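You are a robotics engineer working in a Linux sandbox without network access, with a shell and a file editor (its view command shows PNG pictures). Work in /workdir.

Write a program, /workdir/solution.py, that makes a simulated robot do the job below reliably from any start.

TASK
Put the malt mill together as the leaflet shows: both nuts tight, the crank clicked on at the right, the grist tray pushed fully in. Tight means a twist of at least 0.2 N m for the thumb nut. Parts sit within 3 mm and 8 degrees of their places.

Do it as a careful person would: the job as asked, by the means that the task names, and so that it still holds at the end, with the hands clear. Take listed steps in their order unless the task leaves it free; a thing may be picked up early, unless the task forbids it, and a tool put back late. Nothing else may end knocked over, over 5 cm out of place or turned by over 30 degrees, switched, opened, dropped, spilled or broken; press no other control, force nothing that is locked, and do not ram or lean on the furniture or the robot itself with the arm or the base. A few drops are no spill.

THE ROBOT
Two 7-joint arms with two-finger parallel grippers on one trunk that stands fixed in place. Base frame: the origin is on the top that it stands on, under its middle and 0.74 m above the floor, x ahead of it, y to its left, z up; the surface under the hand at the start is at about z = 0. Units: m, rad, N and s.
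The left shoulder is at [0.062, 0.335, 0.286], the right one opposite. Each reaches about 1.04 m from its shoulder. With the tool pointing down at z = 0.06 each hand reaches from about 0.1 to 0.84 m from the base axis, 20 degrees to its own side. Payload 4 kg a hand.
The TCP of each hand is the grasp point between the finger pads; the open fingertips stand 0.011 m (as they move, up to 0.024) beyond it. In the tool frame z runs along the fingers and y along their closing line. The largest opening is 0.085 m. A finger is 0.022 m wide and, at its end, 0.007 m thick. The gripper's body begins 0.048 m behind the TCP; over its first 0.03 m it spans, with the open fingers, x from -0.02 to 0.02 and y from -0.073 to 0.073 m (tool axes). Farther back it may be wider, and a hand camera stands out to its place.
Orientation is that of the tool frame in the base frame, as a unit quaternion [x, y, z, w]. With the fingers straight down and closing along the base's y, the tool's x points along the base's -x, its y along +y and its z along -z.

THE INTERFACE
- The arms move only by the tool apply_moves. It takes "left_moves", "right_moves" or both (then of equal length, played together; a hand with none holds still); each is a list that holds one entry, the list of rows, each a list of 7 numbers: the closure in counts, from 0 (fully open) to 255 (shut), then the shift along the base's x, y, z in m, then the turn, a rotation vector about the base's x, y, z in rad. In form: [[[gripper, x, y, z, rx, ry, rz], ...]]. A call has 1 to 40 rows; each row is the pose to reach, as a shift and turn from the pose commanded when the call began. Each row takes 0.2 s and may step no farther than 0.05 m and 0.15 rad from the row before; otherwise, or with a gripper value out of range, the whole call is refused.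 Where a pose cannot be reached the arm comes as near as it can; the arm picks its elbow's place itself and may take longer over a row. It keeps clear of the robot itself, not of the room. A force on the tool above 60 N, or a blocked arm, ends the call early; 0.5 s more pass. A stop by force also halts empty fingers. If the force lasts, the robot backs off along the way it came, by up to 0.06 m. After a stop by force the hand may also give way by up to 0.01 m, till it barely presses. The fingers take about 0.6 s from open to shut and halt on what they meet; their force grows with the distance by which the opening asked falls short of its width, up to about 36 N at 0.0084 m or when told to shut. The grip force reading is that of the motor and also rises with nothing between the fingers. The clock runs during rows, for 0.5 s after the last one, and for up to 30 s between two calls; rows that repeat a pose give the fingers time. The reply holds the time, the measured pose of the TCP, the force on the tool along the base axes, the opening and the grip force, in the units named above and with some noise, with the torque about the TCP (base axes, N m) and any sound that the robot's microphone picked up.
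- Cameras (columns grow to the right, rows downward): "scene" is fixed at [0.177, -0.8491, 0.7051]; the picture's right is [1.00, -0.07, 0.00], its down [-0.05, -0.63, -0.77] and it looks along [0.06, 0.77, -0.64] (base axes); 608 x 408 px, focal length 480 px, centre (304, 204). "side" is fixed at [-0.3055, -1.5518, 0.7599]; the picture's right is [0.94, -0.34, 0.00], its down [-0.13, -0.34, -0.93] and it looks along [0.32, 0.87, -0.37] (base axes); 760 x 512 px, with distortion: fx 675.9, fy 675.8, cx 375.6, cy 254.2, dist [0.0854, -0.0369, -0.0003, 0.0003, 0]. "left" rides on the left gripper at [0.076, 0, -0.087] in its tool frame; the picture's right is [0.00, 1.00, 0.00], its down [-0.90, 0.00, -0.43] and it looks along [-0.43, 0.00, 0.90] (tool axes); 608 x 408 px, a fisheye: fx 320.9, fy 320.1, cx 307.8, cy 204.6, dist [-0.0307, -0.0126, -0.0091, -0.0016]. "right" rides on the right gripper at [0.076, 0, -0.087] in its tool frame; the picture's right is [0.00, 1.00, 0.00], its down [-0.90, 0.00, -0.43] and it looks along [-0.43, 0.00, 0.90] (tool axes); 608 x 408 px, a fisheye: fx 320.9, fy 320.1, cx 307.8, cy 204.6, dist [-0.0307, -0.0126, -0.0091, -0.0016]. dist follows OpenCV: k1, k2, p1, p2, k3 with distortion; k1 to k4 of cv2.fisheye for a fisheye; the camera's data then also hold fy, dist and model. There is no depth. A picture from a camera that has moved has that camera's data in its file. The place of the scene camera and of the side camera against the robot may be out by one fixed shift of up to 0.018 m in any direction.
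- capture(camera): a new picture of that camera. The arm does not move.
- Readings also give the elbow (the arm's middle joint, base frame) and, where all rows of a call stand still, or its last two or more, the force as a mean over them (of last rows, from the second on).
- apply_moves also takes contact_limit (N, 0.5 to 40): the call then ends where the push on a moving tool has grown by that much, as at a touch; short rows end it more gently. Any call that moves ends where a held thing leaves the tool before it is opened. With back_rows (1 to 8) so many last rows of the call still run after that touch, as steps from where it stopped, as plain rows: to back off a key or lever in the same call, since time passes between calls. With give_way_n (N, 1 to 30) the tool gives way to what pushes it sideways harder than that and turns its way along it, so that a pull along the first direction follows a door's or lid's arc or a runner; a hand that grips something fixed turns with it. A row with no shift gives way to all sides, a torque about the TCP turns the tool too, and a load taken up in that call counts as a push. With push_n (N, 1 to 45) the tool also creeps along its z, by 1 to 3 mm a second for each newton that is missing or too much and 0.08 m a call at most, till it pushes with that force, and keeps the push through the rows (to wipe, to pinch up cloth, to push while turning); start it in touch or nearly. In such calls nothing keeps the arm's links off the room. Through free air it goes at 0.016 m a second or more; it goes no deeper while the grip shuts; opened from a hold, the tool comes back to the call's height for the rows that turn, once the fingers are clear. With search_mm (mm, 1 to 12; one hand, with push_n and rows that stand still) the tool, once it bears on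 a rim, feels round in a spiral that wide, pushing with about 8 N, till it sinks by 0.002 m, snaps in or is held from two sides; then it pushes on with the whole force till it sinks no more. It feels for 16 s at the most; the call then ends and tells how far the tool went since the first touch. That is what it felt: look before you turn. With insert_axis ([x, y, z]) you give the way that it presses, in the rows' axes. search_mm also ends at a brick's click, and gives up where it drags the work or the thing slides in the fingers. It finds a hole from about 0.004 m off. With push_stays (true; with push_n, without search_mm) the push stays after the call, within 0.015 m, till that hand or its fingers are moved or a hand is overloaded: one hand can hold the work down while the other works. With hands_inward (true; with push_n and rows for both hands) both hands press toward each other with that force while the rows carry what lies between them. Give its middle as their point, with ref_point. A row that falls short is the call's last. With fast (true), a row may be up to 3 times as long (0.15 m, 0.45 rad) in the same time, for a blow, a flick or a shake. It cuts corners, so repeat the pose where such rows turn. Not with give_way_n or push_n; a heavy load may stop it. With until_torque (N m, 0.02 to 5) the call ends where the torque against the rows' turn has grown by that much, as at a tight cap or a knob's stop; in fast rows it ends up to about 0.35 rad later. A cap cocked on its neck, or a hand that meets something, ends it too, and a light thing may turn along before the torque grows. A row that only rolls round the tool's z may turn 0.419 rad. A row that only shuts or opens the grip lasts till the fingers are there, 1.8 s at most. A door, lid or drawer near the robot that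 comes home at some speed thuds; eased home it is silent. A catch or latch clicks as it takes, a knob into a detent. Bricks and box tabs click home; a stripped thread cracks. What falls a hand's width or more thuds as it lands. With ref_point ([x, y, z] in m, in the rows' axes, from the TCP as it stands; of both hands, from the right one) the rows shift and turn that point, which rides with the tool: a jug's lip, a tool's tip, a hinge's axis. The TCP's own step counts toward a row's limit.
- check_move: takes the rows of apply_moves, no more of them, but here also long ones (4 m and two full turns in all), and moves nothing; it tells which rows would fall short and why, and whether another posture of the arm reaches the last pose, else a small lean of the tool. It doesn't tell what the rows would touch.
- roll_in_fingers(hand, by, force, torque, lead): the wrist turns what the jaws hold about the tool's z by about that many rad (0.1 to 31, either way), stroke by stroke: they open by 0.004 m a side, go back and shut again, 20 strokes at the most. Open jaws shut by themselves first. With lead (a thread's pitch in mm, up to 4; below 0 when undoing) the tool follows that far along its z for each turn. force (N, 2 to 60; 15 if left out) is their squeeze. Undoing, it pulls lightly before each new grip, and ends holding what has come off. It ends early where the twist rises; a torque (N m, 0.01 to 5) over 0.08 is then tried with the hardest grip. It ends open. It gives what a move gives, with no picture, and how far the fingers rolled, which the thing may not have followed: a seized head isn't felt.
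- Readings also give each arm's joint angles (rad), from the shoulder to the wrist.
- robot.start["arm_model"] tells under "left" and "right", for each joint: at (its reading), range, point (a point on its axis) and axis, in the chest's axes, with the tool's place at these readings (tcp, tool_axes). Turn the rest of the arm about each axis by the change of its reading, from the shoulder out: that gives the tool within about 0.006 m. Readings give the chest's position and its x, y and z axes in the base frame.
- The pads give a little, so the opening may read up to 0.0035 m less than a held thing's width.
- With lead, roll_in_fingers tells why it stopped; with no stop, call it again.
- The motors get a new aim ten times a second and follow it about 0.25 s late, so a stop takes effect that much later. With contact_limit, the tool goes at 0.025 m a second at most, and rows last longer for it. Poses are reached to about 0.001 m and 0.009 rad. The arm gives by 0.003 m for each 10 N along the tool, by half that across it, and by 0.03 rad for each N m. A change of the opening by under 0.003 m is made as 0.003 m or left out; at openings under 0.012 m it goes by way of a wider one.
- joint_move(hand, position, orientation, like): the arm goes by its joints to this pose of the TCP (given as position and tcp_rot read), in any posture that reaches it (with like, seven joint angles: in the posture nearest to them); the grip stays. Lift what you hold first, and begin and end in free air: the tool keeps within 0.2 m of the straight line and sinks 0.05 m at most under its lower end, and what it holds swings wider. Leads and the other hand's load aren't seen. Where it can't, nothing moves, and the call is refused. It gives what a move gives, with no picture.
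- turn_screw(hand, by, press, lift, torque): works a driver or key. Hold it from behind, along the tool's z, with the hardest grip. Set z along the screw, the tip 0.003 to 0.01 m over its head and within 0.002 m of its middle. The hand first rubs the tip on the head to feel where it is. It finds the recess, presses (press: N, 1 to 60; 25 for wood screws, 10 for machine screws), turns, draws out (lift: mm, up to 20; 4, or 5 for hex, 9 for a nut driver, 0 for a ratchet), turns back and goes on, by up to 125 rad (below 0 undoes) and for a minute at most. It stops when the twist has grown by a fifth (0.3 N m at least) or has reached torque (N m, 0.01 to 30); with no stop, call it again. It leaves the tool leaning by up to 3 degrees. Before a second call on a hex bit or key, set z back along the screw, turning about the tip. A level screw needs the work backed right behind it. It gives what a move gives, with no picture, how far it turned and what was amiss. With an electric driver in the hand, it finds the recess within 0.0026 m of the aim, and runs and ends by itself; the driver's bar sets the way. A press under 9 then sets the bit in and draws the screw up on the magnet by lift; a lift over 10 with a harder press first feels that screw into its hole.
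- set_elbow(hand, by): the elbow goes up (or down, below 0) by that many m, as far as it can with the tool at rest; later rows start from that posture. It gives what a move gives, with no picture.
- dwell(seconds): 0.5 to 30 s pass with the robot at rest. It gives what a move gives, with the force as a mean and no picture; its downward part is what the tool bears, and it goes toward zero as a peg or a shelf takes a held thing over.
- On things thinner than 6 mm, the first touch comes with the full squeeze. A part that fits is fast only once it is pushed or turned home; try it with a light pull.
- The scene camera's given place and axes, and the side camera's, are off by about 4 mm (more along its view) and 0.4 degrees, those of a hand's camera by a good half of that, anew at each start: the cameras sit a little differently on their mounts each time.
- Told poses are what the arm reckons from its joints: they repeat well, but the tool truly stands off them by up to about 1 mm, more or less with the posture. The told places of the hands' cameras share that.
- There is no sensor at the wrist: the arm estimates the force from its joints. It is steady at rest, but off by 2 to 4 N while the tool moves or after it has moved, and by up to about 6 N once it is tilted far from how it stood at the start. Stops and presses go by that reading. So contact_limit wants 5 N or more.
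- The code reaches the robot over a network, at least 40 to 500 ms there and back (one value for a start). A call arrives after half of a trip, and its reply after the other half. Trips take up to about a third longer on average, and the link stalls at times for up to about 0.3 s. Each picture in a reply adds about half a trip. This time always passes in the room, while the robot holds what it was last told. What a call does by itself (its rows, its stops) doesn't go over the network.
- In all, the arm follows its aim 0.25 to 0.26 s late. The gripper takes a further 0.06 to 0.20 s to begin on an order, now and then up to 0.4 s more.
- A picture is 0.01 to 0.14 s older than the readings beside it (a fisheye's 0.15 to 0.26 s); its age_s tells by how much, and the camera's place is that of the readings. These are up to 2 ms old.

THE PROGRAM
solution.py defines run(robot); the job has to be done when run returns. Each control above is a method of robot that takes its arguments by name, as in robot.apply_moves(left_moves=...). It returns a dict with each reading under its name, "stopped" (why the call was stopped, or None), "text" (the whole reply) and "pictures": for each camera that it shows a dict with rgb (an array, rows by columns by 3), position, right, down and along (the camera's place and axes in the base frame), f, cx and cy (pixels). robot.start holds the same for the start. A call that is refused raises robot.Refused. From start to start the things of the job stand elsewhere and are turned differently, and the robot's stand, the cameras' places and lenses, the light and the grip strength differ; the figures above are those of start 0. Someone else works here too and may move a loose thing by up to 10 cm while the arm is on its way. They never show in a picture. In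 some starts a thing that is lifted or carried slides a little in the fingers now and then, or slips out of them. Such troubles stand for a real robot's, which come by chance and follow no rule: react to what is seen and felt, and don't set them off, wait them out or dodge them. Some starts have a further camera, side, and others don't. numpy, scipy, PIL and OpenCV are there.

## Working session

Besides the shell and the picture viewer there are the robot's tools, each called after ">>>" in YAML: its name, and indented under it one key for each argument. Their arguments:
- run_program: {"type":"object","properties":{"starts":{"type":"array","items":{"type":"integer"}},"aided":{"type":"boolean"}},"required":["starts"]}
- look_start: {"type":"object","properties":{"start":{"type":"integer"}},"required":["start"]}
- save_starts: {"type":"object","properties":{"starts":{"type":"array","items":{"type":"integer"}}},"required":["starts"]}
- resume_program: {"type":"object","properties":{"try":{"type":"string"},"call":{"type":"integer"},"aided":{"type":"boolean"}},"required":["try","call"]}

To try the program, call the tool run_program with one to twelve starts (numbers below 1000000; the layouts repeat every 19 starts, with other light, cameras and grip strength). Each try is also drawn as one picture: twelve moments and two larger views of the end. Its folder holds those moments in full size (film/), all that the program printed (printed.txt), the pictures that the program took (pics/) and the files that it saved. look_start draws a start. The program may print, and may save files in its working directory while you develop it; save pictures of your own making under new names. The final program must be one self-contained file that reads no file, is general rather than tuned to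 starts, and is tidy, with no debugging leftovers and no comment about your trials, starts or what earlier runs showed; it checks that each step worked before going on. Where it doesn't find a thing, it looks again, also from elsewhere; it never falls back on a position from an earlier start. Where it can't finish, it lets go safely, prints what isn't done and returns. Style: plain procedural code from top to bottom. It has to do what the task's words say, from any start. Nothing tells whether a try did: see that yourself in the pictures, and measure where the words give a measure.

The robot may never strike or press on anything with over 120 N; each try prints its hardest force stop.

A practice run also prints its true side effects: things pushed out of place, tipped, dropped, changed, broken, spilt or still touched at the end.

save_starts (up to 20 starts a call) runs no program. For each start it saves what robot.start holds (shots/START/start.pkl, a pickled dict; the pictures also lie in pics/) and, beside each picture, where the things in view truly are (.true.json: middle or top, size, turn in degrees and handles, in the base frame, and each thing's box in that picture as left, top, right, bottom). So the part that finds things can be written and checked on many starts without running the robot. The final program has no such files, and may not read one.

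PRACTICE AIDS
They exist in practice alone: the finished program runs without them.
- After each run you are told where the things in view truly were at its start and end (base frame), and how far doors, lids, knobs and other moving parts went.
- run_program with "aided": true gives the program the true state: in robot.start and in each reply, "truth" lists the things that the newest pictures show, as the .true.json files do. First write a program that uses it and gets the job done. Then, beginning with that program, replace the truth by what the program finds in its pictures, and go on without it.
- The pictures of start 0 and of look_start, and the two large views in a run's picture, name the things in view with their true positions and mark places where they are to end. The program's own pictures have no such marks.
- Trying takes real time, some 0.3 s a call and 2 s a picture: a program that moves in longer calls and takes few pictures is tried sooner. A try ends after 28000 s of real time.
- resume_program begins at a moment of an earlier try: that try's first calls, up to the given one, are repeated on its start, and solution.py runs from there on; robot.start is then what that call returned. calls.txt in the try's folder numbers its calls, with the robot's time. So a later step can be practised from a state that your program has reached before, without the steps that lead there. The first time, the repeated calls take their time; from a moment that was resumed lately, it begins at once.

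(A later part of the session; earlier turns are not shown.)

```bash
cd /workdir; ls runs/048_start255; ls runs/048_start255/pics | wc -l; wc -l runs/048_start255/calls.txt; cat src/f_job.py
```

```text
calls.txt
film
film.png
pics
printed.txt
solution.py
232
854 runs/048_start255/calls.txt


# ---------------------------------------------------------------- taking and putting

IN_HAND = [1.5 * MM, 0.8 * MM, 1.5 * MM, 0.015, 0.03, 0.015]
FLAT_IN_HAND = [1.5 * MM, 0.8 * MM, 1.5 * MM, 0.003, 0.03, 0.002]
SEATED = [2 * MM, 2 * MM, 1.5 * MM, 0.03, 0.03, 0.03]


def push(hand, end, way, beyond=0.012, limit=10):
    """Go slowly to a pose and beyond it along a direction, till the tool meets something; returns how far short."""
    move(hand, flat(*way * beyond) @ end, 0.005, contact_limit=limit)
    return (end - tool(hand))[:3, 3] @ way


def frame_shift(view):
    """How this hand last saw the frame stand against its noted pose, which makes up for the arm's own small error."""
    T, backing = fit("frame", [view], things["frame"], [1.2 * MM, 1.2 * MM, 0.5 * MM, 0, 0, 0.004], 6)
    if backing > 0.3:
        state["shift"][view["hand"]] = T @ inv(things["frame"])
    return state["shift"][view["hand"]]


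def pick(name, hand, way):
    """Look at a part from where the hand comes in, and lift it."""
    set_fingers(hand, OPEN)
    travel(hand, backed(things[name] @ way["tool"], 0.09))
    round_on_top = kind_of(name) == "nut" and abs(things[name][2, 2]) > 0.9
    view = look(hand)
    T, backing = fit(name, [view], things[name], LYING[:5] + [0 if round_on_top else 0.08], 12)
    if backing < 0.55 * min(0.42, SURE.get(kind_of(name), 0.55)) or turned_over(name, [view], T):
        raise Stuck("it is not where it was")
    things[name], grip = T, T @ way["tool"]
    set_fingers(hand, way["open"] * MM)
    move(hand, backed(grip, 0.04))
    if push(hand, grip, grip[:3, 2], 0) > 3 * MM:
        raise Stuck("the fingers met something on their way down")
    set_fingers(hand, 0)
    if not max(way["width"] / 2, way["width"] - 4 * MM) < reading(hand, "width") < way["width"] + 3 * MM:
        raise Stuck("the fingers did not close on it as they should")
    missed = (inv(grip) @ tool(hand))[:3, 3] * [1, 0, 1]
    state["load"] = {**way, "name": name, "from": T, "tool": way["tool"] @ pose(missed)}
    move(hand, lifted(hand, tool(hand), state["load"]), 0.015)
    check_hold(hand)


def drag(name):
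    """Press on a part with shut fingers, and draw it away from the things that hem it in."""
    def room_after(shift):
        return clearance(shape(kind_of(name)), flat(*shift) @ things[name], [name], 0.06)

    points = apply(things[name], shape(kind_of(name))["points"])
    top, least = points[points[:, 2] > points[:, 2].max() - 2 * MM].mean(0), min(0, room_after(0 * X)) - 2 * MM
    shifts = [apply(flat(0, 0, 0, yaw), 0.06 * X) for yaw in np.arange(16) * PI / 8]
    shifts = [shift for shift in shifts if all(room_after(shift * share) > least for share in np.linspace(0.1, 1, 7))]
    shifts.sort(key=lambda shift: np.linalg.norm(top + shift - 0.25 * X) - 3 * room_after(shift))
    for shift, pitch, yaw, hand in product(shifts[:4], (0, 0.3, -0.3, 0.6, -0.6, 0.85), np.arange(8) * PI / 4, SIDE):
        T = aim(top + 8 * MM * abs(np.sin(pitch)) * Z, yaw, pitch) @ flat(0, 0, -fingertip(0))
        poses = [backed(raised(T, 0.012), 0.07), raised(T, 0.012), T, flat(*shift / 2) @ T, flat(*shift) @ T]
        if all(strain(hand, at) < 0.5 for at in poses) and hand_fits(poses + [backed(poses[1], 0.03)], 0, name):
            use(hand)
            set_fingers(hand, 0)
            way = clear_way(hand, poses[0])
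            if way and feasible(hand, way + line(poses[0], T) + line(T, poses[-1])):
                travel(hand, poses[0])
                move(hand, poses[1])
                push(hand, T, -Z, 0.005)
                move(hand, raised(tool(hand), -1.2 * MM))
                move(hand, flat(*shift) @ tool(hand), 0.004, contact_limit=20)
                move(hand, backed(raised(tool(hand), 0.01), 0.06))
                return
    raise Stuck("no hand can take it")


def take(name, goals, off):
    """Pick a part up in a way that serves for one of the goals, after shifting or turning it over if need be.

    Returns the hand and the goal."""
    for count in range(7):
        plan = choose(name, goals, off)
        if plan:
            pick(name, *plan[:2])
            return plan[0], plan[2]
        spots, up = free_spots(name), 0.03 * Z
        straighter = [spot for spot in spots if spot[0][2, 2] > things[name][2, 2] + 0.3]
        plan = (count % 2 == 0 and choose(name, spots, up, goals)
                or straighter and (choose(name, straighter, up) or choose(name, spots, up, straighter))
                or choose(name, spots, up))
        if plan:
            pick(name, *plan[:2])
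            set_down(plan[0], plan[2])
        else:
            drag(name)
        if not plan or not any(np.allclose(plan[2][2], rest[2]) for rest in rests(name)):
            find_again(name)
    raise Stuck("no grasp serves for its seat")


def in_hand(name, view):
    """The merit and the pose of the load by this view; it may have slid down or swung between the pads."""
    found, pads = [], view["tool"] @ flat(0, 0, fingertip(view["width"] * MM) - 5 * MM)
    for down, swing in product((0, 3, 6, 9), (0, 0.1, -0.1, 0.2, -0.2)):
        T = raised(pads @ pose(turn=swing * Y) @ inv(pads) @ things[name], -down * MM)
        T = fit(name, [view], T, FLAT_IN_HAND if name == "tray" else IN_HAND, 10, pads)[0]
        moved = T @ inv(things[name]) @ pads
        slide = np.linalg.norm((moved - pads)[:3, 3] * [15, 15, 4])
        found.append((match(name, view, T) - 0.6 * abs(turn_of(inv(pads) @ moved)[1]) - slide, T))
    return best_first(found)[0]


def bring(hand, goal, off):
    """Carry the load to this shift off its goal, and line it up by sight; returns the tool's pose at the goal."""
    load, name = state["load"], state["load"]["name"]
    travel(hand, flat(*off) @ goal @ load["tool"])
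    for _ in range(3):
        view = look(hand)
        merit, T = in_hand(name, view)
        if merit > 0.25:
            things[name], load["tool"] = T, inv(T) @ view["tool"]
        end = frame_shift(view) @ goal @ load["tool"]
        near = distance(tool(hand), flat(*off) @ end) < 3 * MM
        settle(hand, flat(*off) @ end)
        check_hold(hand)
        if near:
            break
    return end


def insert(hand, goal, off, beyond=0.012, aside=0.0):
    """Lead the load to its goal from this shift off it.

    Where it catches, feel for the way in; then look again, and aim so much to the one side and to the other."""
    way = -off / np.linalg.norm(off)
    for side in (0, -1, 1):
        end = bring(hand, goal @ flat(0, side * aside), off)
        short = push(hand, end, way, beyond)
        check_hold(hand)
        if short > 2.5 * MM:
            play(hand, [tool(hand)] * 2, search_mm=3, push_n=10, insert_axis=way.tolist())
            check_hold(hand)
        short = (end - tool(hand))[:3, 3] @ way
        if short < 2.5 * MM:
            return
        move(hand, flat(*off + way * short) @ tool(hand), 0.015)
    raise Stuck("it does not go in")


def release(hand, away=None):
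    """Open the fingers as far as there is room, and draw them back by this shift or else along their own axis."""
    load, T = state["load"], tool(hand)
    things[load["name"]], state["load"] = T @ inv(load["tool"]), None
    poses, least = [backed(T, by) for by in (0, 0.02, 0.06)], round(load["width"] / MM) + 4
    fitting = (mm for mm in range(load["open"], least, -2) if hand_fits(poses, mm, load["name"]))
    set_fingers(hand, next(fitting, least) * MM)
    move(hand, backed(T, 0.07) if away is None else flat(*away) @ T, 0.02)


def set_down(hand, spot):
    name = state["load"]["name"]
    push(hand, bring(hand, spot, 0.03 * Z), -Z)
    release(hand)
    things[name] = spot


def sits(name, T, goal):
    return np.abs(bounds(name, T) - bounds(name, goal)).max() < 3 * MM


def seen_on(name, view, goal):
    """Whether the view shows a part on its seat."""
    T, backing = fit(name, [view], goal, SEATED, 8)
    seated = backing > 0.25 and sits(name, T, frame_shift(view) @ goal) and not turned_over(name, [view], T)
    things[name] = goal if seated else T
    return seated


def check_seat(hand, name, goal):
    """Look at a part that was let go, and make sure that it sits on its seat."""
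    set_fingers(hand, OPEN)
    if not seen_on(name, look(hand), goal):
        raise Stuck("it does not sit on its seat")


# ---------------------------------------------------------------- the steps of the leaflet

# kind -> (its seats in the frame in mm, its turns there, the height from which it is lowered)
SEATS = {"roller": ([(0, 0, 91.5)], [0], 0.04), "plate": ([(21, 0, 68)], [0, PI], 0.045),
         "cap": ([(0, 40, 98), (0, -40, 98)], [0, PI], 0.042),
         "nut": ([(-21, 40, 116), (-21, -40, 116)], np.arange(8) * PI / 4, 0.024),
         "hopper": ([(21, 0, 110)], [0, PI], 0.028), "guard": ([(21, 0, 174)], [0, PI], 0.034)}


def lower_in(name):
    """Lower a part onto a free seat of its kind."""
    places, yaws, height = SEATS[kind_of(name)]
    twins = [T for other, T in things.items() if other != name and kind_of(other) == kind_of(name)]
    goals = [things["frame"] @ flat(*np.array(at) * MM, yaw) for at, yaw in product(places, yaws)]
    goals = [T for T in goals if all(distance(T, twin) > 0.015 for twin in twins)]
    if kind_of(name) == "cap":
        goals += [T @ pose((0, 0, 11.9 * MM), PI * X) for T in goals if abs(things[name][2, 2]) < 0.5]
    if not any(sits(name, things[name], goal) for goal in goals):
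        hand, goal = take(name, [(T, 0) for T in goals], height * Z)
        insert(hand, goal, height * Z)
        release(hand)
        check_seat(hand, name, goal)


def spin(hand, angle, sink=0.0):
    """Let the tool sink a little along its axis, then roll it clockwise about that axis."""
    axis = tool(hand)[:3, 2]
    call("apply_moves", **{f"{hand}_moves": [[[state["closure"][hand], *(axis * sink).tolist(), *(axis * a).tolist()]
                                              for a in np.linspace(0, angle, int(abs(angle) / 0.38) + 2)]]})


def tighten(name):
    """Run a nut down its stud with a light grip, turn on till its twist is felt, and give it a firm last twist."""
    hand, (x, y, z) = state["busy"], things[name][:3, 3]
    T = from_polar(hand, *polar(hand, aim((x, y, z + 3 * MM + fingertip(0.025))))[:3], 0, 0, 0)
    set_fingers(hand, OPEN)
    travel(hand, raised(T, 0.06))
    T[:2, 3] = fit(name, [look(hand)], things[name], [1.5 * MM, 1.5 * MM, 0, 0, 0, 0], 8)[0][:2, 3]
    set_fingers(hand, 0.035)
    if push(hand, T, -Z, 0) > 3 * MM:
        raise Stuck("the fingers met something on their way down")
    spin(hand, -2.2)
    for _ in range(8):
        set_fingers(hand, 0.021)
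        spin(hand, 4.4)
        set_fingers(hand, 0.035)
        spin(hand, -4.4, 0.7 * MM)
    for _ in range(5):
        stopped = call("roll_in_fingers", hand=hand, by=4.0, force=60, torque=0.25, lead=1.0)["stopped"]
        state["closure"][hand] = closure_for(0.038)
        if "twist" in (stopped or ""):
            break
        spin(hand, -2.2 - SIDE[hand] * reading(hand, "joint angles")[6])
    else:
        raise Stuck("it does not come tight")
    call("roll_in_fingers", hand=hand, by=1.0, force=60, torque=0.42, lead=1.0)
    move(hand, raised(tool(hand), 0.07), 0.02)
    check_seat(hand, name, things["frame"] @ flat(*(inv(things["frame"]) @ things[name])[:2, 3], 0.11))


def on_shaft(angle):
    """The crank's pose on the shaft; at angle 0 it hangs straight down."""
    return things["frame"] @ pose((0, -0.055, 0.0915), (0, PI / 2 + angle, 0))


def click_on(name):
    """Push the crank onto the roller's shaft till it clicks."""
    way = things["frame"][:3, 1]
    hand, goal = take(name, [(on_shaft(level + angle), abs(angle) / 2)
                             for level, angle in product((PI / 2, -PI / 2), (0, 0.2, -0.2))], -0.032 * way)
    state["readings"].pop("heard", None)
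    insert(hand, goal, -0.032 * way)
    for limit in (20, 26, 32):
        if "snap" not in state["readings"].get("heard", ""):
            push(hand, tool(hand), way, 0.04, limit)
    if "snap" not in state["readings"].get("heard", ""):
        move(hand, flat(*-0.035 * way) @ tool(hand), 0.005, contact_limit=20)
        raise Stuck("it does not click")
    release(hand, (0, -0.05, 0.01))


def let_hang(name):
    """Make sure that the crank is on the shaft, and ease its handle straight under it, as the leaflet shows it."""
    def round_handle(angle, pitch=0.35, lean=0.15):
        handle = pose(apply(on_shaft(angle), (0.06, -0.045, 0)), lean * Y)
        return handle @ aim((0, 0, 0), PI / 2, pitch) @ flat(0, 0, 0.005 - fingertip(0.022))

    hand, before, lead = "right", flat(0, -0.05, 0.02), 0.0
    lookout = raised(before @ round_handle(0, 0.55, 0), 0.1)
    use(hand)
    set_fingers(hand, OPEN)
    travel(hand, lookout)
    for allowed in (0.045, 0.045, 0.06, 0.06, 0.09, 0.13, PI):
        view = look(hand)
        T, backing = max((fit(name, [view], on_shaft(angle), [MM, 2 * MM, MM, 0, 0.1, 0], 6, on_shaft(0))
                          for angle in np.linspace(-1.8, 1.8, 37)), key=lambda found: found[1])
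        if backing < 0.2:
            raise Stuck("it is not seen on the shaft")
        things[name], angle = T, turn_of(inv(on_shaft(0)) @ T)[1]
        if abs(angle) < allowed:
            return
        lead = np.clip(lead - np.copysign(0.035, angle), -0.1, 0.1)
        set_fingers(hand, 0.045)
        move(hand, before @ round_handle(angle))
        move(hand, round_handle(angle), 0.005, contact_limit=10)
        if distance(tool(hand), round_handle(angle)) < 5 * MM:
            set_fingers(hand, 0.022 if abs(angle) < 0.6 else 0.019)
            angles = angle + (lead - angle) * fractions(abs(lead - angle) / 0.08)
            play(hand, [round_handle(at) for at in (*angles, lead)], contact_limit=20)
            set_fingers(hand, 0.045)
        move(hand, before @ tool(hand), 0.02)
        set_fingers(hand, OPEN)
        move(hand, lookout)


def slide_in(name):
    """Set the tray into the frame's opening."""
    off = -0.072 * things["frame"][:3, 0]
    hand, goal = take(name, [(things["frame"] @ flat(-0.027, 0, 0.013), 0)], off)
    insert(hand, goal, off, beyond=0, aside=2.5 * MM)
    push(hand, tool(hand), -Z, 0.021)
    release(hand, (-0.03, 0, 0.04))


def push_home(name):
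    """Push the tray in with shut fingers till it stops."""
    hand, way = state["busy"], things["frame"][:3, 0]
    T = things["frame"] @ aim((-0.0795, 0, 0.016), 0, 0.2) @ flat(0, 0, -fingertip(0))
    set_fingers(hand, 0)
    travel(hand, flat(*-0.045 * way) @ T)
    short = push(hand, T, way, limit=12)
    move(hand, flat(-0.04, 0, 0.03) @ T, 0.02)
    check_seat(hand, name, things["frame"] @ flat(0.001, 0, 0.004))
    if short > 3 * MM:
        raise Stuck("it stopped short")


def look_over(name):
    """Look at the hopper, which only rests on its pins. If it has come off, it and the guard have to be put back."""
    poses = [things["frame"] @ aim((0.021, 0, 0.27), yaw) for yaw in (0, 0.8, -0.8, 1.6, -1.6)]
    views = look_from(state["busy"], [poses])
    if not views:
        raise Stuck("the hand cannot get over it")
    if not seen_on(name, views[0], things[name]):
        del things[name], things["guard"]


STEPS = [(lower_in, "roller"), (lower_in, "plate"), (lower_in, "cap 1"), (lower_in, "cap 2"),
         (lower_in, "nut 1"), (tighten, "nut 1"), (lower_in, "nut 2"), (tighten, "nut 2"),
         (lower_in, "hopper"), (lower_in, "guard"), (click_on, "crank"), (let_hang, "crank"),
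         (slide_in, "tray"), (push_home, "tray"), (look_over, "hopper"), (lower_in, "hopper"), (lower_in, "guard")]


def put_aside(hand):
    """Set the load down on a free spot or where it came from; if the hand can get to neither, right under it."""
    load, name = state["load"], state["load"]["name"]
    for spot, _ in sorted(free_spots(name) + [(load["from"], 1)], key=lambda spot: spot[1]):
        put = spot @ load["tool"]
        if (strain(hand, put) < 1 and hand_fits([put, backed(put, 0.06)], round(load["width"] / MM) + 4, name)
                and clear_way(hand, raised(put, 0.03))):
            return set_down(hand, spot)
    push(hand, tool(hand), -Z, bounds(name, things[name])[0, 2] + 0.01)
    release(hand)


def free_hand():
    """Put aside what the busy hand holds, or else open it and draw it back."""
    hand = state["busy"]
    if state["load"]:
        put_aside(hand)
    else:
        set_fingers(hand, min(OPEN, reading(hand, "width") + 0.01))
        if room(hand, tool(hand)) < 0.02:
            move(hand, backed(tool(hand), 0.05), 0.02)


def persist(step, name):
    """Do a step, and return whether it worked.

    Where it goes wrong, free the hand, look for the part if it is still loose, and begin again."""
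    for attempt in range(14):
        try:
            if attempt:
                free_hand()
            if attempt > 1 or abs(reading(state["busy"], "joint angles")[4]) > 1.8:
                park(state["busy"])
            if name not in things or (attempt and step in (lower_in, click_on, slide_in)):
                find_again(name)
            step(name)
            return True
        except (Stuck, state["robot"].Refused) as trouble:
            print(f"{name}: {trouble}")
    return False


def clear_hands():
    """Let go of everything, and take both hands out to the sides."""
    for action, *arguments in ((free_hand,), (park, "left"), (park, "right")):
        try:
            action(*arguments)
        except (Stuck, state["robot"].Refused) as trouble:
            print(trouble)


def run(robot):
    things.clear()
    things["trunk"] = np.eye(4)
    state.update(robot=robot, readings=dict(robot.start), busy="right", load=None,
                 mount={hand: np.eye(4) for hand in SIDE}, shift={hand: np.eye(4) for hand in SIDE},
                 closure={hand: closure_for(robot.start[f"{hand}_width"]) for hand in SIDE})
    undone = list(STEPS)
    try:
        survey()
        for step, name in STEPS:
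            if persist(step, name):
                undone.remove((step, name))
            elif step is not let_hang:
                break
    except (Stuck, robot.Refused) as trouble:
        print(trouble)
    clear_hands()
    missing = ", ".join(f"{name} ({step.__name__.replace('_', ' ')})" for step, name in dict.fromkeys(undone))
    print(f"Not done: {missing}" if undone else "The mill is put together.")
```

```bash
cd /workdir; cat src/a_geo.py src/b_mot.py
```

```text
"""Put the malt mill together in the order of its leaflet.

The hand cameras find each part by fitting its shape to the edges in their pictures. For every part a hand and a grasp
are chosen that reach it and its seat without touching anything else. Each part is looked at before it is taken, in the
fingers, and on its seat. Shapes are written in mm; everything else is in m, rad and N.
"""
from functools import lru_cache
from heapq import heappop, heappush
from itertools import islice, product

import cv2
import numpy as np
from scipy.spatial import ConvexHull
from scipy.spatial.transform import Rotation

MM = 0.001
PI = np.pi
CELL = 0.0025
LAYER = 0.005
OPEN = 0.0853
SIDE = {"left": 1, "right": -1}
DOWN = np.diag([-1.0, 1.0, -1.0, 1.0])

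state = {}      # the robot, its latest readings and what its fingers were told
things = {}     # name -> pose in the base frame; a name begins with the kind of its shape


class Stuck(Exception):
    """A step cannot be done as things stand."""


# ---------------------------------------------------------------- poses

def pose(at=(0, 0, 0), turn=(0, 0, 0)):
    T = np.eye(4)
    T[:3, :3] = Rotation.from_rotvec(turn).as_matrix()
    T[:3, 3] = at
    return T


def flat(x, y, z=0.0, yaw=0.0):
    return pose((x, y, z), (0, 0, yaw))


def aim(at, yaw=0.0, pitch=0.0, roll=0.0):
    """A tool pose. With no angles it points down and has its camera toward the robot; pitch points it ahead."""
    return flat(*at, yaw) @ pose(turn=(0, -pitch, 0)) @ pose(turn=(roll, 0, 0)) @ DOWN


def raised(T, by):
    return flat(0, 0, by) @ T


def inv(T):
    back = np.eye(4)
    back[:3, :3] = T[:3, :3].T
    back[:3, 3] = -T[:3, :3].T @ T[:3, 3]
    return back


def apply(T, points):
    return np.asarray(points) @ T[:3, :3].T + T[:3, 3]


def turn_of(T):
    return Rotation.from_matrix(T[:3, :3]).as_rotvec()


def distance(A, B):
    return np.linalg.norm(A[:3, 3] - B[:3, 3])


def wrap(angle):
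    return (angle + PI) % (2 * PI) - PI


# ---------------------------------------------------------------- shapes, as sets of convex solids

def box(x0, x1, y0, y1, z0, z1):
    return np.array(list(product((x0, x1), (y0, y1), (z0, z1)))) * MM


def circle(axis, u, v, w, radius, sides=12):
    a = np.arange(sides) * 2 * PI / sides
    points = np.stack([u + radius * np.cos(a), v + radius * np.sin(a), np.full(sides, w)], 1) * MM
    return points if axis == "z" else points[:, [0, 2, 1]]


def rod(axis, u, v, *profile, sides=24):
    """A turned solid along y or z; the profile lists (place on the axis, radius)."""
    return np.vstack([circle(axis, u, v, w, radius, sides) for w, radius in profile])


def walls(low, high, thick):
    """Four walls from one rectangle (half x, half y, z) to another."""
    return [np.array([(s * (x - d), k * y, z) if along_y else (k * x, s * (y - d), z)
                      for (x, y, z), d, k in product((low, high), (0, thick), (1, -1))]) * MM
            for s, along_y in product((1, -1), (True, False))]


def with_mirror(solids):
    return solids + [solid * [1, -1, 1] for solid in solids]


def fingertip(width):
    """How far the fingertips stand beyond the TCP at this opening."""
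    return np.sqrt(0.057 ** 2 - (width / 2 - 0.006) ** 2) - 0.0327


def fingers(width, x):
    """The fingers, their links and the palm in the tool frame; links and palm reach x mm from the closing plane."""
    h, t = width / MM / 2, fingertip(width) / MM
    finger = np.vstack([box(-8, 8, h, h + 7, t - 37, t), box(-11, 11, h, h + 7, t - 37, t - 3),
                        box(-11, 11, h, h + 13, t - 37, t - 7)])
    links = np.vstack([box(-x, x, h, h + 14, t - 45, t - 35), box(-x, x, h, h + 33, t - 50, t - 45),
                       box(-x, x, 10, 66 + h / 4, -90, -70)])
    return with_mirror([finger, links]) + [box(-x, x, -43, 43, -100, -44)]


WRIST = [rod("z", 0, 0, (-96, 47), (-360, 51), sides=12), box(-60, 0, -22, 22, -120, -78),
         box(40, 104, -29, 29, -125, -78), box(0, 88, -49, 49, -170, -131)]

# kind -> (solids, rims of holes). The frame's origin lies on the table under the middle of the roller.
SHAPES = {
    "frame": ([box(-48, 57.5, -65.5, 65.5, 0, 4), box(46, 52, -31, 31, 4, 59)] + with_mirror([
        box(-38, 52, 31, 48.8, 4, 68), box(-38, 17.6, 31, 48.8, 68, 85.5), box(-38, -6.4, 31, 48.8, 85.5, 98),
        box(6.4, 17.6, 31, 48.8, 85.5, 98), box(17.6, 24.4, 36, 48.8, 68, 98), box(24.4, 52, 31, 48.8, 68, 98),
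        rod("z", -21, 40, (98, 2.9), (126.3, 2.9), (127.5, 1.9), sides=16),
        rod("z", 21, 40, (98, 3), (118.2, 3), (122.2, 1.6), sides=16)]),
        with_mirror([circle("z", x, 58, 4.5, 3) for x in (-38, 48)])),
    "roller": ([rod("y", 0, 0, (-30, 15), (-28, 17), (28, 17), (30, 15)), rod("y", 0, 0, (-55.6, 6), (51, 6)),
                rod("y", 0, 0, (-73.4, 3.4), (-71.4, 4.9), (-55.6, 4.9))], []),
    "plate": ([box(-2.7, 2.7, -35.6, 35.6, 0, 29.5), box(-2.7, 2.7, -20, 20, 29.5, 55.6)], []),
    "cap": ([box(-30.9, 30.9, -8.9, 8.9, 0, 11.9)], [circle("z", x, 0, z, 3.4) for x in (-21, 21) for z in (0, 11.9)]),
    "nut": ([rod("z", 0, 0, (4, 12.5), (14, 12.5)), rod("z", 0, 0, (0, 7), (4, 7))],
            [circle("z", 0, 0, z, 3.3) for z in (0, 14)]),
    "hopper": (walls((45, 61.9, 62), (45, 61.9, 83.9), 2) + walls((15, 30, 4.6), (45, 61.9, 62), 2)
               + with_mirror([box(-18, 18, 28, 48.5, 0, 4.6), box(-30, 30, 53, 60, 62, 64)])
               + [box(13, 18, -28, 28, 0, 4.6), box(-18, -13, -28, 28, 0, 4.6)],
               with_mirror([circle("z", 0, 40, 4.6, 3.3)])),
    "guard": ([box(35, 41, -58, 58, 0, 3), box(-41, -35, -58, 58, 0, 3), box(-35, 35, -12.3, 12.3, 0, 3),
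               rod("z", 0, 0, (3, 7.9), (26.7, 7.9), (27.7, 6.9))]
              + with_mirror([box(-35, 35, y0, y1, 0, 3) for y0, y1 in ((21.7, 27.4), (36.8, 42.5), (52, 58))]), []),
    "crank": ([rod("y", 0, 0, (0, 10.9), (-21.8, 10.9)), box(0, 67.5, -13.5, -20.5, -8.5, 8.5),
               rod("y", 60, 0, (-20.5, 8.2), (-25.5, 10.7), (-57.5, 10.7), (-62.5, 7.7))], [circle("y", 0, 0, 0, 5)]),
    "tray": (walls((45, 29.2, 0), (45, 29.2, 40), 2.5) + [box(-45, 45, -29.2, 29.2, 0, 2.5),
                                                         box(-69.5, -45, -3.9, 3.9, 11, 34.5)], []),
    "cradle": ([box(-26, 26, -40, 40, 0, 4), box(-15, -12, -27, 27, 4, 10), box(12, 15, -27, 27, 4, 10)], []),
    "rack": ([box(-14, 14, -43.5, 43.5, 0, 15)], [box(-3.5, 3.5, -36.5, 36.5, 15, 15)[[0, 2, 6, 4]]]),
    "leaflet": ([np.vstack([box(0, 193, -210, 210, 0, 0), box(162, 168, -210, 210, 257, 257)])], []),
    "wall": ([box(340, 500, -900, 900, 0, 600), box(270, 500, -900, 900, 290, 345)], []),
    "pipework": ([box(-160, 115, -800, -448, 0, 30), box(90, 340, -1000, -560, 0, 260)], []),
    "trunk": (with_mirror([rod("z", 62, 335, (0, 52), (240, 52), sides=12),
                           rod("z", 62, 335, (240, 75), (450, 75), sides=12)])
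              + [rod("z", 0, 0, (0, 50), (150, 50), sides=12)], []),
}


def kind_of(name):
    return name.split()[0]


def build(solids, rims=(), step=0.003):
    """Points along the outer edges of a shape, each with its direction and its two faces, and the solids' planes."""
    hulls = [ConvexHull(solid) for solid in solids]
    planes = [np.unique(hull.equations.round(7), axis=0) for hull in hulls]
    edges = [(a, b, np.zeros(3), np.zeros(3)) for rim in rims for a, b in zip(rim, np.roll(rim, 1, 0))]
    for hull in hulls:
        normals = hull.equations[:, :3]
        edges += [(*hull.points[np.delete(hull.simplices[i], k)], normals[i], normals[j])
                  for (i, k), j in np.ndenumerate(hull.neighbors) if i < j and normals[i] @ normals[j] < 0.9999]
    samples = []
    for a, b, one, other in edges:
        length = np.linalg.norm(b - a)
        count = max(1, round(length / step))
        samples += [(a + (b - a) * (i + 0.5) / count, (b - a) / length, one, other) for i in range(count)]
    points, along, one, other = np.array(samples).transpose(1, 0, 2)
    sharp = (one * other).sum(1) < 0.9
    u = np.cross(along, [0.31, 0.53, 0.79])
    u /= np.linalg.norm(u, axis=1, keepdims=True)
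    a = np.arange(24)[:, None] * PI / 12
    around = points[:, None] + 0.2 * MM * (np.cos(a) * u[:, None] + np.sin(a) * np.cross(along, u)[:, None])
    buried = np.any([(around @ p[:, :3].T + p[:, 3] < 1e-6).all(2) for p in planes], 0).sum(1)
    keep = (buried < 22) & ((abs(buried - 12) > 1) | ~sharp | ~one.any(1))
    corners = np.vstack([*solids, *(solid.mean(0) for solid in solids)])
    return {"points": points[keep], "along": along[keep], "one": one[keep], "other": other[keep], "sharp": sharp[keep],
            "planes": planes, "skin": np.vstack([corners, points[keep]]), "low": corners.min(0), "high": corners.max(0),
            "radius": np.linalg.norm(corners, axis=1).max()}


@lru_cache(None)
def shape(kind):
    coarse = {"wall": 0.012, "pipework": 0.02, "trunk": 0.02, "leaflet": 0.008}
    return build(*SHAPES[kind], step=coarse.get(kind, 0.003))


@lru_cache(None)
def hand_shape(width_mm):
    return build(fingers(width_mm * MM, 23) + WRIST, step=0.008)


@lru_cache(None)
def finger_shape(width_mm):
    return build(fingers(width_mm * MM, 12), step=0.05)


def bounds(name, T):
    """The lowest and the highest x, y and z of a thing at this pose."""
    points = apply(T, shape(kind_of(name))["skin"])
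    return np.array([points.min(0), points.max(0)])


def gaps(points, body, T, far):
    """About how far each point is from a shape at this pose, up to far; below 0 where it lies in it."""
    points, apart = apply(inv(T), points), np.full(len(points), float(far))
    near = ((points > body["low"] - far) & (points < body["high"] + far)).all(1)
    if near.any():
        apart[near] = np.min([(points[near] @ p[:, :3].T + p[:, 3]).max(1) for p in body["planes"]], 0).clip(None, far)
    return apart


def gap(one, A, other, B, far):
    """About how far two shapes at these poses are apart, up to far; below 0 where they overlap."""
    if distance(A, B) > one["radius"] + other["radius"] + far:
        return far
    return min(gaps(apply(A, one["skin"]), other, B, far).min(), gaps(apply(B, other["skin"]), one, A, far).min())


def clearance(body, T, but=(), far=0.03):
    """The gap from a shape at this pose to the nearest thing, up to far; the hopper on the mill gets a wider berth."""
    berths = {name: 4.5 * MM * (name == "hopper" and at[2, 3] > 0.1) for name, at in things.items() if name not in but}
    return min(gap(body, T, shape(kind_of(name)), things[name], far + berth) - berth for name, berth in berths.items())


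# ---------------------------------------------------------------- moving


def call(control, **arguments):
    reply = getattr(state["robot"], control)(**arguments)
    state["readings"].update(reply)
    return reply


def reading(hand, name):
    return state["readings"][f"{hand}_{name}"]


def tool(hand):
    return pose(reading(hand, "position"), Rotation.from_quat(reading(hand, "tcp_rot")).as_rotvec())


def shoulder(hand):
    return np.array([0.062, 0.335 * SIDE[hand], 0.286])


def wrist(hand, T):
    """The wrist's centre as seen from the shoulder."""
    return T[:3, 3] - 0.31 * T[:3, 2] - shoulder(hand)


def heading(T):
    """The tool's turn about the vertical, apart from its lean."""
    return np.arctan2(-T[1, 0] - T[0, 1], T[1, 1] - T[0, 0])


def twist_of(hand, T, near=0.0):
    """The last joint's twist for a tool pose: of those that are whole turns apart, the one nearest to near."""
    x, y, _ = wrist(hand, T)
    return near + wrap(PI - SIDE[hand] * (heading(T) - np.arctan2(y, x)) - near)


def polar(hand, T, near=0.0):
    """A tool pose as the wrist's bearing, radius and height, the last joint's twist, and the tool's lean."""
    x, y, z = wrist(hand, T)
    lean = turn_of(T @ DOWN @ flat(0, 0, 0, -heading(T)))
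    return np.array([np.arctan2(y, x), np.hypot(x, y), z, twist_of(hand, T, near), *lean[:2]])


def from_polar(hand, bearing, radius, z, twist, lean_x, lean_y):
    T = pose(turn=(lean_x, lean_y, 0)) @ aim((0, 0, 0), bearing + SIDE[hand] * (PI - twist))
    T[:3, 3] = shoulder(hand) + [radius * np.cos(bearing), radius * np.sin(bearing), z] + 0.31 * T[:3, 2]
    return T


def in_reach(hand, T):
    return 0.25 < np.linalg.norm(wrist(hand, T)) < 0.722


def strain(hand, T):
    """0 for an easy pose, more toward the ends of the arm's reach and of its twist, infinite beyond them."""
    twist, stretch = abs(twist_of(hand, T)), np.linalg.norm(wrist(hand, T))
    if not in_reach(hand, T) or twist > 2.95:
        return np.inf
    return max(0, twist - 2.5) + 8 * max(0, 0.31 - stretch, stretch - 0.66)


def fractions(steps):
    """Shares of a way that takes so many full steps, beginning and ending gently."""
    if steps <= 1:
        return np.ones(1)
    speeds = np.r_[0.35, 0.7, np.ones(max(0, int(np.ceil(steps - 2.1)))), 0.7, 0.35]
    return np.cumsum(speeds) / speeds.sum()


def line(A, B, step=0.035):
    shift, turn = B[:3, 3] - A[:3, 3], turn_of(B @ inv(A))
    shares = fractions(max(np.linalg.norm(shift) / step, np.linalg.norm(turn) / 0.13))
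    return [pose(A[:3, 3] + shift * f, turn_of(pose(turn=turn * f) @ A)) for f in shares]


def arc(hand, A, B, twist):
    """A swing about the shoulder, which keeps the last joint inside its range."""
    a, b = polar(hand, A, twist), polar(hand, B)
    coarse = [from_polar(hand, *(a + (b - a) * f)) for f in np.linspace(0, 1, 11)]
    steps = 10 * max(max(distance(P, Q) / 0.033, np.linalg.norm(turn_of(Q @ inv(P))) / 0.135)
                     for P, Q in zip(coarse, coarse[1:]))
    return [from_polar(hand, *(a + (b - a) * f)) for f in fractions(steps)]


def rows_for(hand, poses):
    A = tool(hand)
    return [[state["closure"][hand], *(T[:3, 3] - A[:3, 3]).tolist(), *turn_of(T @ inv(A)).tolist()] for T in poses]


def play(hand, poses, **options):
    """Lead the tool through the poses; returns why it was stopped, or None."""
    while poses:
        rows = rows_for(hand, poses[:40])
        count = next((i for i, row in enumerate(rows) if np.linalg.norm(row[4:]) > 2.9), len(rows))
        stopped = call("apply_moves", **{f"{hand}_moves": [rows[:count]]}, **options)["stopped"]
        poses = poses[count:]
        if stopped or (poses and distance(tool(hand), poses[0]) > 0.049):
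            return stopped or "the arm fell short"
    return None


def move(hand, T, step=0.035, **options):
    return play(hand, line(tool(hand), T, step) + [T], **options)


def settle(hand, T):
    """Go to a pose nearby, and make up for what the arm falls short."""
    for _ in range(3):
        move(hand, T, 0.02)
        if distance(tool(hand), T) < 0.4 * MM and np.linalg.norm(turn_of(T @ inv(tool(hand)))) < 0.006:
            return


def closure_for(width):
    return float(np.clip(255 * (1 - width / OPEN), 0, 255))


def set_fingers(hand, width):
    if closure_for(width) != state["closure"][hand]:
        state["closure"][hand] = closure_for(width)
        play(hand, [tool(hand)])


def room(hand, T, load=None):
    """How far the hand at this pose, and its load if it has one, are from all things."""
    if not in_reach(hand, T):
        return -1.0
    if not load:
        return clearance(hand_shape(round(reading(hand, "width") / 0.01) * 10), T)
    return min(clearance(hand_shape(round(load["width"] / MM)), T, [load["name"]]),
               clearance(shape(kind_of(load["name"])), T @ inv(load["tool"]), [load["name"]]))


def route(hand, A, B, load=None, twist=0.0):
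    """Poses that swing from A to B and rise over whatever stands in the way, a load staying low; or None."""
    def bottom(T):
        return bounds(load["name"], T @ inv(load["tool"]))[0, 2] if load else T[2, 3] - 0.02

    @lru_cache(None)
    def stop(i, level):
        T = raised(across[i], level * 0.02 - bottom(across[i]))
        free = room(hand, T, load) if level >= lowest and T[2, 3] < 0.47 else -1
        if free < (at_first if i == 0 else -0.002 if i == last else 0.004):
            return T, np.inf
        return T, 1 + 0.15 * level * bool(load) + 600 * max(0, 0.022 - free)

    across = [A] + arc(hand, A, raised(B, bottom(A) - bottom(B)), twist)
    last, lowest, at_first = len(across) - 1, 2 if load else 5, np.clip(room(hand, A, load), -0.5, 0) - 0.003
    begin, end = (max(lowest, round(bottom(T) / 0.02)) for T in (A, B))
    ways, reached = [(0, 0, begin, [])], set()
    while ways:
        cost, i, level, before = heappop(ways)
        if (i, level) == (last, end):
            return line(A, stop(0, begin)[0]) + [stop(*at)[0] for at in before] + line(stop(last, end)[0], B)
        if (i, level) not in reached:
            reached.add((i, level))
            for ahead, up in ((1, 0), (1, 1), (1, -1), (0, 1), (0, -1)):
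                at = i + ahead, level + up
                if at[0] <= last and stop(*at)[1] < np.inf:
                    heappush(ways, (cost + stop(*at)[1] - ahead + 0.1 * abs(up), *at, before + [at]))
    return None


def feasible(hand, poses):
    """Whether the arm, as it stands now, can follow these poses."""
    rows = np.array(rows_for(hand, poses[::-max(3, int(np.ceil(len(poses) / 39)))][::-1]))
    for before, row in zip(rows, rows[1:]):
        angle = np.linalg.norm(row[4:]) + 1e-9
        row[4:] = min((row[4:] * (1 + k * 2 * PI / angle) for k in (-1, 0, 1)),
                      key=lambda turn: np.linalg.norm(turn - before[4:]))
    try:
        return "every row is in reach" in state["robot"].check_move(**{f"{hand}_moves": [rows.tolist()]})["text"]
    except state["robot"].Refused:
        return False


def twist_now(hand):
    """The last joint's twist, with that of the forearm counted in."""
    joints = reading(hand, "joint angles")
    return joints[6] + wrap(2 * joints[4]) / 2 * abs(np.cos(joints[5]))


def check_hold(hand):
    """Make sure that the fingers still hold their load, and note where it is."""
    load = state["load"]
    things[load["name"]] = tool(hand) @ inv(load["tool"])
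    if reading(hand, "width") < max(load["width"] / 2, load["width"] - 8 * MM):
        state["load"] = None
        raise Stuck("it slipped out of the fingers")


def clear_way(hand, T):
    """A route to a pose that the arm, as it stands and with its load, can follow; or None."""
    poses = route(hand, tool(hand), T, state["load"], twist_now(hand))
    return poses + [T] if poses and feasible(hand, poses) else None


def travel(hand, T):
    """Go to a pose over everything that stands in the way."""
    poses = route(hand, tool(hand), T, state["load"], twist_now(hand))
    if poses is None:
        raise Stuck(f"the {hand} hand has no clear way")
    stopped = play(hand, poses + [T])
    if state["load"]:
        check_hold(hand)
    if stopped:
        raise Stuck(f"the {hand} hand was stopped on its way ({stopped})")


def by_joints(hand, T):
    """Go to a pose high above the table by the joints, into the posture with the elbow up; returns whether it could."""
    bearing, _, _, twist = polar(hand, T)[:4]
    try:
        return not call("joint_move", hand=hand, position=T[:3, 3].tolist(),
                        orientation=Rotation.from_matrix(T[:3, :3]).as_quat().tolist(),
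                        like=[-SIDE[hand] * bearing, 0.1, 0.0, 1.55, 0.0, 1.5, twist])["stopped"]
    except state["robot"].Refused:
        return False


def parked(hand, lean=0.0):
    bearing = 0.95 * SIDE[hand]
    return from_polar(hand, bearing, 0.33, 0.40, 0.5, lean * np.sin(bearing), -lean * np.cos(bearing))


def park(hand):
    """Take the hand out to its own side. A wrist that has turned over is set right with the tool pointing outward."""
    if distance(tool(hand), parked(hand)) > 0.01:
        travel(hand, parked(hand))
        for lean in (0, 0.6, 1.1):
            move(hand, parked(hand, lean))
            if by_joints(hand, parked(hand, lean)):
                break
        move(hand, parked(hand))


def use(hand):
    """Make room for this hand to work."""
    if state["busy"] != hand:
        park("left" if hand == "right" else "right")
        state["busy"] = hand
```

```bash
cd /workdir; cat src/d_plan.py
```

```text
# ---------------------------------------------------------------- choosing a hand and a grasp

X, Y, Z = np.eye(3)

# kind -> where the fingers may close on it: point, direction, width, room to spare as they come, how far their tips
# reach beyond the point (all in mm), and how much less that hold is liked
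PINCHES = {
    "roller": [((0, y, 0), (np.cos(a), 0, np.sin(a)), 34, 20, 9, abs(a) + abs(y) / 40)
               for y in (0, 20, -20) for a in (0, 0.4, -0.4)] + [((0, y, 0), X, 12, 20, 6, 2) for y in (42, -43)],
    "plate": [((0, 0, 50), Y, 40, 18, 8, 0), ((0, 0, 45), Y, 40, 18, 8, 0.1), ((0, 0, 18), Y, 71.2, 13, 8, 0.3)]
             + [((0, y, z), X, 5.4, 20, 6, 0.8) for y, z in ((0, 48), (28, 20), (-28, 20))],
    "cap": [((0, 0, 9), X, 62, 14, 6.8, 0)] + [((x, 0, 9), Y, 18, 18, 6.8, 1 + abs(x) / 50) for x in (0, 20, -20)]
           + [((x, 0, 6), Z, 12, 18, 5, 1.5) for x in (0, 20, -20)],
    "nut": [((0, 0, 9), (np.cos(a), np.sin(a), 0), 25, 18, 6.5, 0) for a in np.arange(6) * PI / 6]
           + [((0, 0, 7), Z, 14, 18, 6, 1.5)],
    "hopper": [((x, 0, 76), X, 2, 20, 10, 0) for x in (44, -44)]
              + [((x, y, 77), Y, 2, 20, 9, 0.3 + abs(x) / 100) for x in (0, 22, -22) for y in (61, -61)]
              + [((x, y, 2.3), Z, 4.6, 12, 6, 1.2) for x in (10, -10) for y in (42, -42)]
              + [((0, y, 2.3), X, 36, 18, 5, 1) for y in (40, -40)],
    "guard": [((0, 0, 20), (np.cos(a), np.sin(a), 0), 16, 22, 9, 0) for a in np.arange(6) * PI / 6]
             + [((x, y, 1.5), Z, 3, 16, 5, 1.5) for x, y in ((37, 0), (-37, 0), (0, 55), (0, -55))],
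    "crank": [((60, -42, 0), (np.cos(a), 0, np.sin(a)), 21.4, 18, 5.5, abs(a)) for a in (0, 0.2, -0.2)]
             + [((36, -17, 0), Y, 7, 18, 5, 1.5), ((0, -11, 0), Y, 21.8, 18, 5, 2)],
    "tray": [((-59.5, 0, 25), Y, 8, 20, 11, 0), ((0, 0, 30), Y, 58.4, 18, 12, 0.3), ((44, 0, 32), X, 2.5, 20, 10, 0.5),
             ((-36, 0, 20), Z, 40, 18, 8, 1.5)],
}

# kind -> the turns after which it lies still on the table, besides upright
FALLEN = {"plate": [Y * PI / 2, X * PI / 2, X * PI], "cap": [X * PI / 2], "nut": [Y * PI / 2, X * PI],
          "hopper": [Y * 1.16, X * 1.36, X * PI], "guard": [Y * 2.53, X * 2.69], "crank": [X * PI],
          "tray": [X * PI / 2, -X * PI / 2, Y * PI / 2, X * PI]}


def on_table(name, turn):
    """A part after this turn, set on the table with its middle over the origin."""
    low, high = bounds(name, pose(turn=turn))
    return pose((*-(low + high)[:2] / 2, -low[2]), turn)


def rests(name):
    """The poses in which a part lies on the table, the upright one first."""
    return [on_table(name, turn) for turn in [0 * Z] + FALLEN.get(kind_of(name), [])]


def righted(name, T):
    """Of the poses that look the same as this one, the most upright."""
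    same = {"roller": [pose(turn=Y * a) for a in np.arange(48) * PI / 24], "cap": [pose((0, 0, 11.9 * MM), PI * X)]}
    return max([T] + [T @ turn for turn in same.get(kind_of(name), [])], key=lambda at: at[2, 2])


@lru_cache(None)
def grasps(kind):
    """The ways to hold a part, in its own frame: each pinch from all round, also less deep and with less gape."""
    ways = []
    for (at, across, width, spare, beyond, cost), sign in product(PINCHES[kind], (1, -1)):
        y = sign * np.array(across, float)
        x = np.cross(Z, y) if abs(y[2]) < 0.9 else X
        T = pose(np.array(at) * MM)
        T[:3, :3] = np.stack([x, y, np.cross(x, y)], 1) / [np.linalg.norm(x), 1, np.linalg.norm(x)]
        ways += [{"tool": T @ pose(turn=Y * angle) @ flat(0, 0, (beyond - less) * MM - fingertip(width * MM)),
                  "width": width * MM, "open": round(width + gape), "cost": cost + less / 10 + (gape < spare)}
                 for angle, less, gape in product(np.arange(32) * PI / 16, (0, 4), (spare, 7))]
    return ways


def off_table(way, T):
    """The grasp of a part at this pose, raised till the fingertips clear the table; None if that would spoil it."""
    tips = apply(T @ way["tool"], hand_shape(round(way["width"] / MM))["skin"])
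    by = max(0.0, 1.5 * MM - tips[:, 2].min())
    return {**way, "tool": inv(T) @ raised(T @ way["tool"], by), "cost": way["cost"] + 20 * by} if by < 0.012 else None


def backed(T, by):
    return T @ flat(0, 0, -by)


def lifted(hand, T, load):
    """Where the tool goes from a grasp: straight up, or back along its axis where that leaves more room."""
    return max(raised(T, 0.03), raised(backed(T, 0.05), 0.01), key=lambda end: min(0, room(hand, end, load)))


def hand_fits(poses, width_mm, name):
    """Whether the hand, opened that wide, is clear of the table and of all things but the named one at these poses."""
    body = hand_shape(width_mm)
    return all(apply(T, body["skin"])[:, 2].min() > 0.8 * MM and clearance(body, T, [name], 0.01) > 0.8 * MM
               for T in poses)


def plans(name, T, goals):
    """Hands, grasps and goals (of these pairs of pose and cost) for a part at T that leave room, the easiest first."""
    def upright(way, row):
        return row[:3] @ way["tool"][:3, 2] < -0.42

    @lru_cache(None)
    def over_table(i, *row):
        hand = apply(ways[i]["tool"], hand_shape(round(ways[i]["width"] / MM) + 4)["skin"])
        return upright(ways[i], np.array(row)) and (hand @ row[:3]).min() + row[3] > 0.8 * MM

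    @lru_cache(None)
    def comes_in(i):
        poses, width = [backed(T @ ways[i]["tool"], by) for by in (0, 0.02, 0.05, 0.09)], ways[i]["open"]
        return (all(gap(hand_shape(width), at, shape(kind_of(name)), T, 0.01) > 0.8 * MM for at in poses)
                and hand_fits(poses, width, name))

    ways, options = list(filter(None, (off_table(way, T) for way in grasps(kind_of(name)) if upright(way, T[2])))), []
    rows = [tuple(goal[2].round(5)) for goal, _ in goals]
    for (i, way), hand in product(enumerate(ways), SIDE):
        take = T @ way["tool"]
        cost = way["cost"] + strain(hand, take) + strain(hand, backed(take, 0.09)) + 0.05 * (hand != state["busy"])
        for (goal, extra), row in zip(goals, rows):
            if cost < np.inf and over_table(i, *row):
                put = goal @ way["tool"]
                lean = np.arccos(min(1, -max(take[2, 2], put[2, 2])))
                options.append((cost + extra + lean + strain(hand, put), i, hand, goal))
    options.sort(key=lambda option: option[0])
    for _, i, hand, goal in islice((option for option in options if option[0] < np.inf and comes_in(option[1])), 3000):
        put = goal @ ways[i]["tool"]
        if hand_fits([backed(put, by) for by in (0, 0.02, 0.06)], round(ways[i]["width"] / MM) + 4, name):
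            yield hand, ways[i], goal


def choose(name, goals, off, onward=None):
    """The easiest hand, grasp and goal for taking a part to a goal by way of this shift off it, or None.

    With onward goals, only a goal will do from which the part could be taken on to one of those."""
    refused, leads_on = [], {}
    for hand, way, goal in plans(name, things[name], goals):
        take, put = things[name] @ way["tool"], goal @ way["tool"]
        ends = np.array([take, put])[:, :3, :3]
        if len(refused) > 60:
            break
        if any(hand == other and abs(ends - those)[both].max() < 0.15 for other, those, both in refused):
            continue
        if id(goal) not in leads_on:
            leads_on[id(goal)] = onward is None or any(plans(name, goal, onward))
        if not leads_on[id(goal)]:
            continue
        use(hand)
        hover, above, load = backed(take, 0.09), flat(*off) @ put, {**way, "name": name}
        there = arc(hand, tool(hand), hover, twist_now(hand)) + line(hover, take)
        if not (feasible(hand, there) and route(hand, tool(hand), hover, twist=twist_now(hand))):
            refused.append((hand, ends, [0]))
        elif not (feasible(hand, there + arc(hand, take, above, twist_of(hand, take)) + line(above, put))
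                  and route(hand, lifted(hand, take, load), above, load, twist_of(hand, take))
                  and route(hand, backed(put, 0.07), parked(hand), twist=twist_of(hand, put))):
            refused.append((hand, ends, [0, 1]))
        else:
            return hand, way, goal
    return None


def free_spots(name):
    """Poses on the free table, each with its cost, where a part may be put or left to tip over for a better grasp."""
    places = [flat(x, y) for x, y in product(np.arange(0.16, 0.5, 0.03), np.arange(-0.36, 0.37, 0.03))]
    away = [distance(T, things[name]) for T in places]
    costs = [abs(T[1, 3]) + abs(T[0, 3] - 0.28) - 10 * clearance(shape("nut"), T, [name], 0.11) + way / 2 + (way < 0.05)
             for T, way in zip(places, away)]
    best = []
    for i in np.argsort(costs):
        if len(best) < 4 and all(distance(places[i], places[j]) > 0.1 for j in best):
            best.append(i)
    lying = [(rest, 2 * np.linalg.norm(turn_of(rest))) for rest in rests(name)]
    lying += [(raised(rest, 8 * MM), cost + 1.5) for rest, cost in lying[:2]]
    lying += [(on_table(name, 0.7 * axis), 4) for axis in (X, Y)]
    spots = [(places[i] @ flat(0, 0, 0, yaw) @ rest, costs[i] + abs(yaw) / 10 + cost)
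             for i, yaw, (rest, cost) in product(best, np.arange(-4, 4) * PI / 4, lying)]
    return [(T, cost) for T, cost in spots if clearance(shape(kind_of(name)), T, [name]) > 0.01]
```

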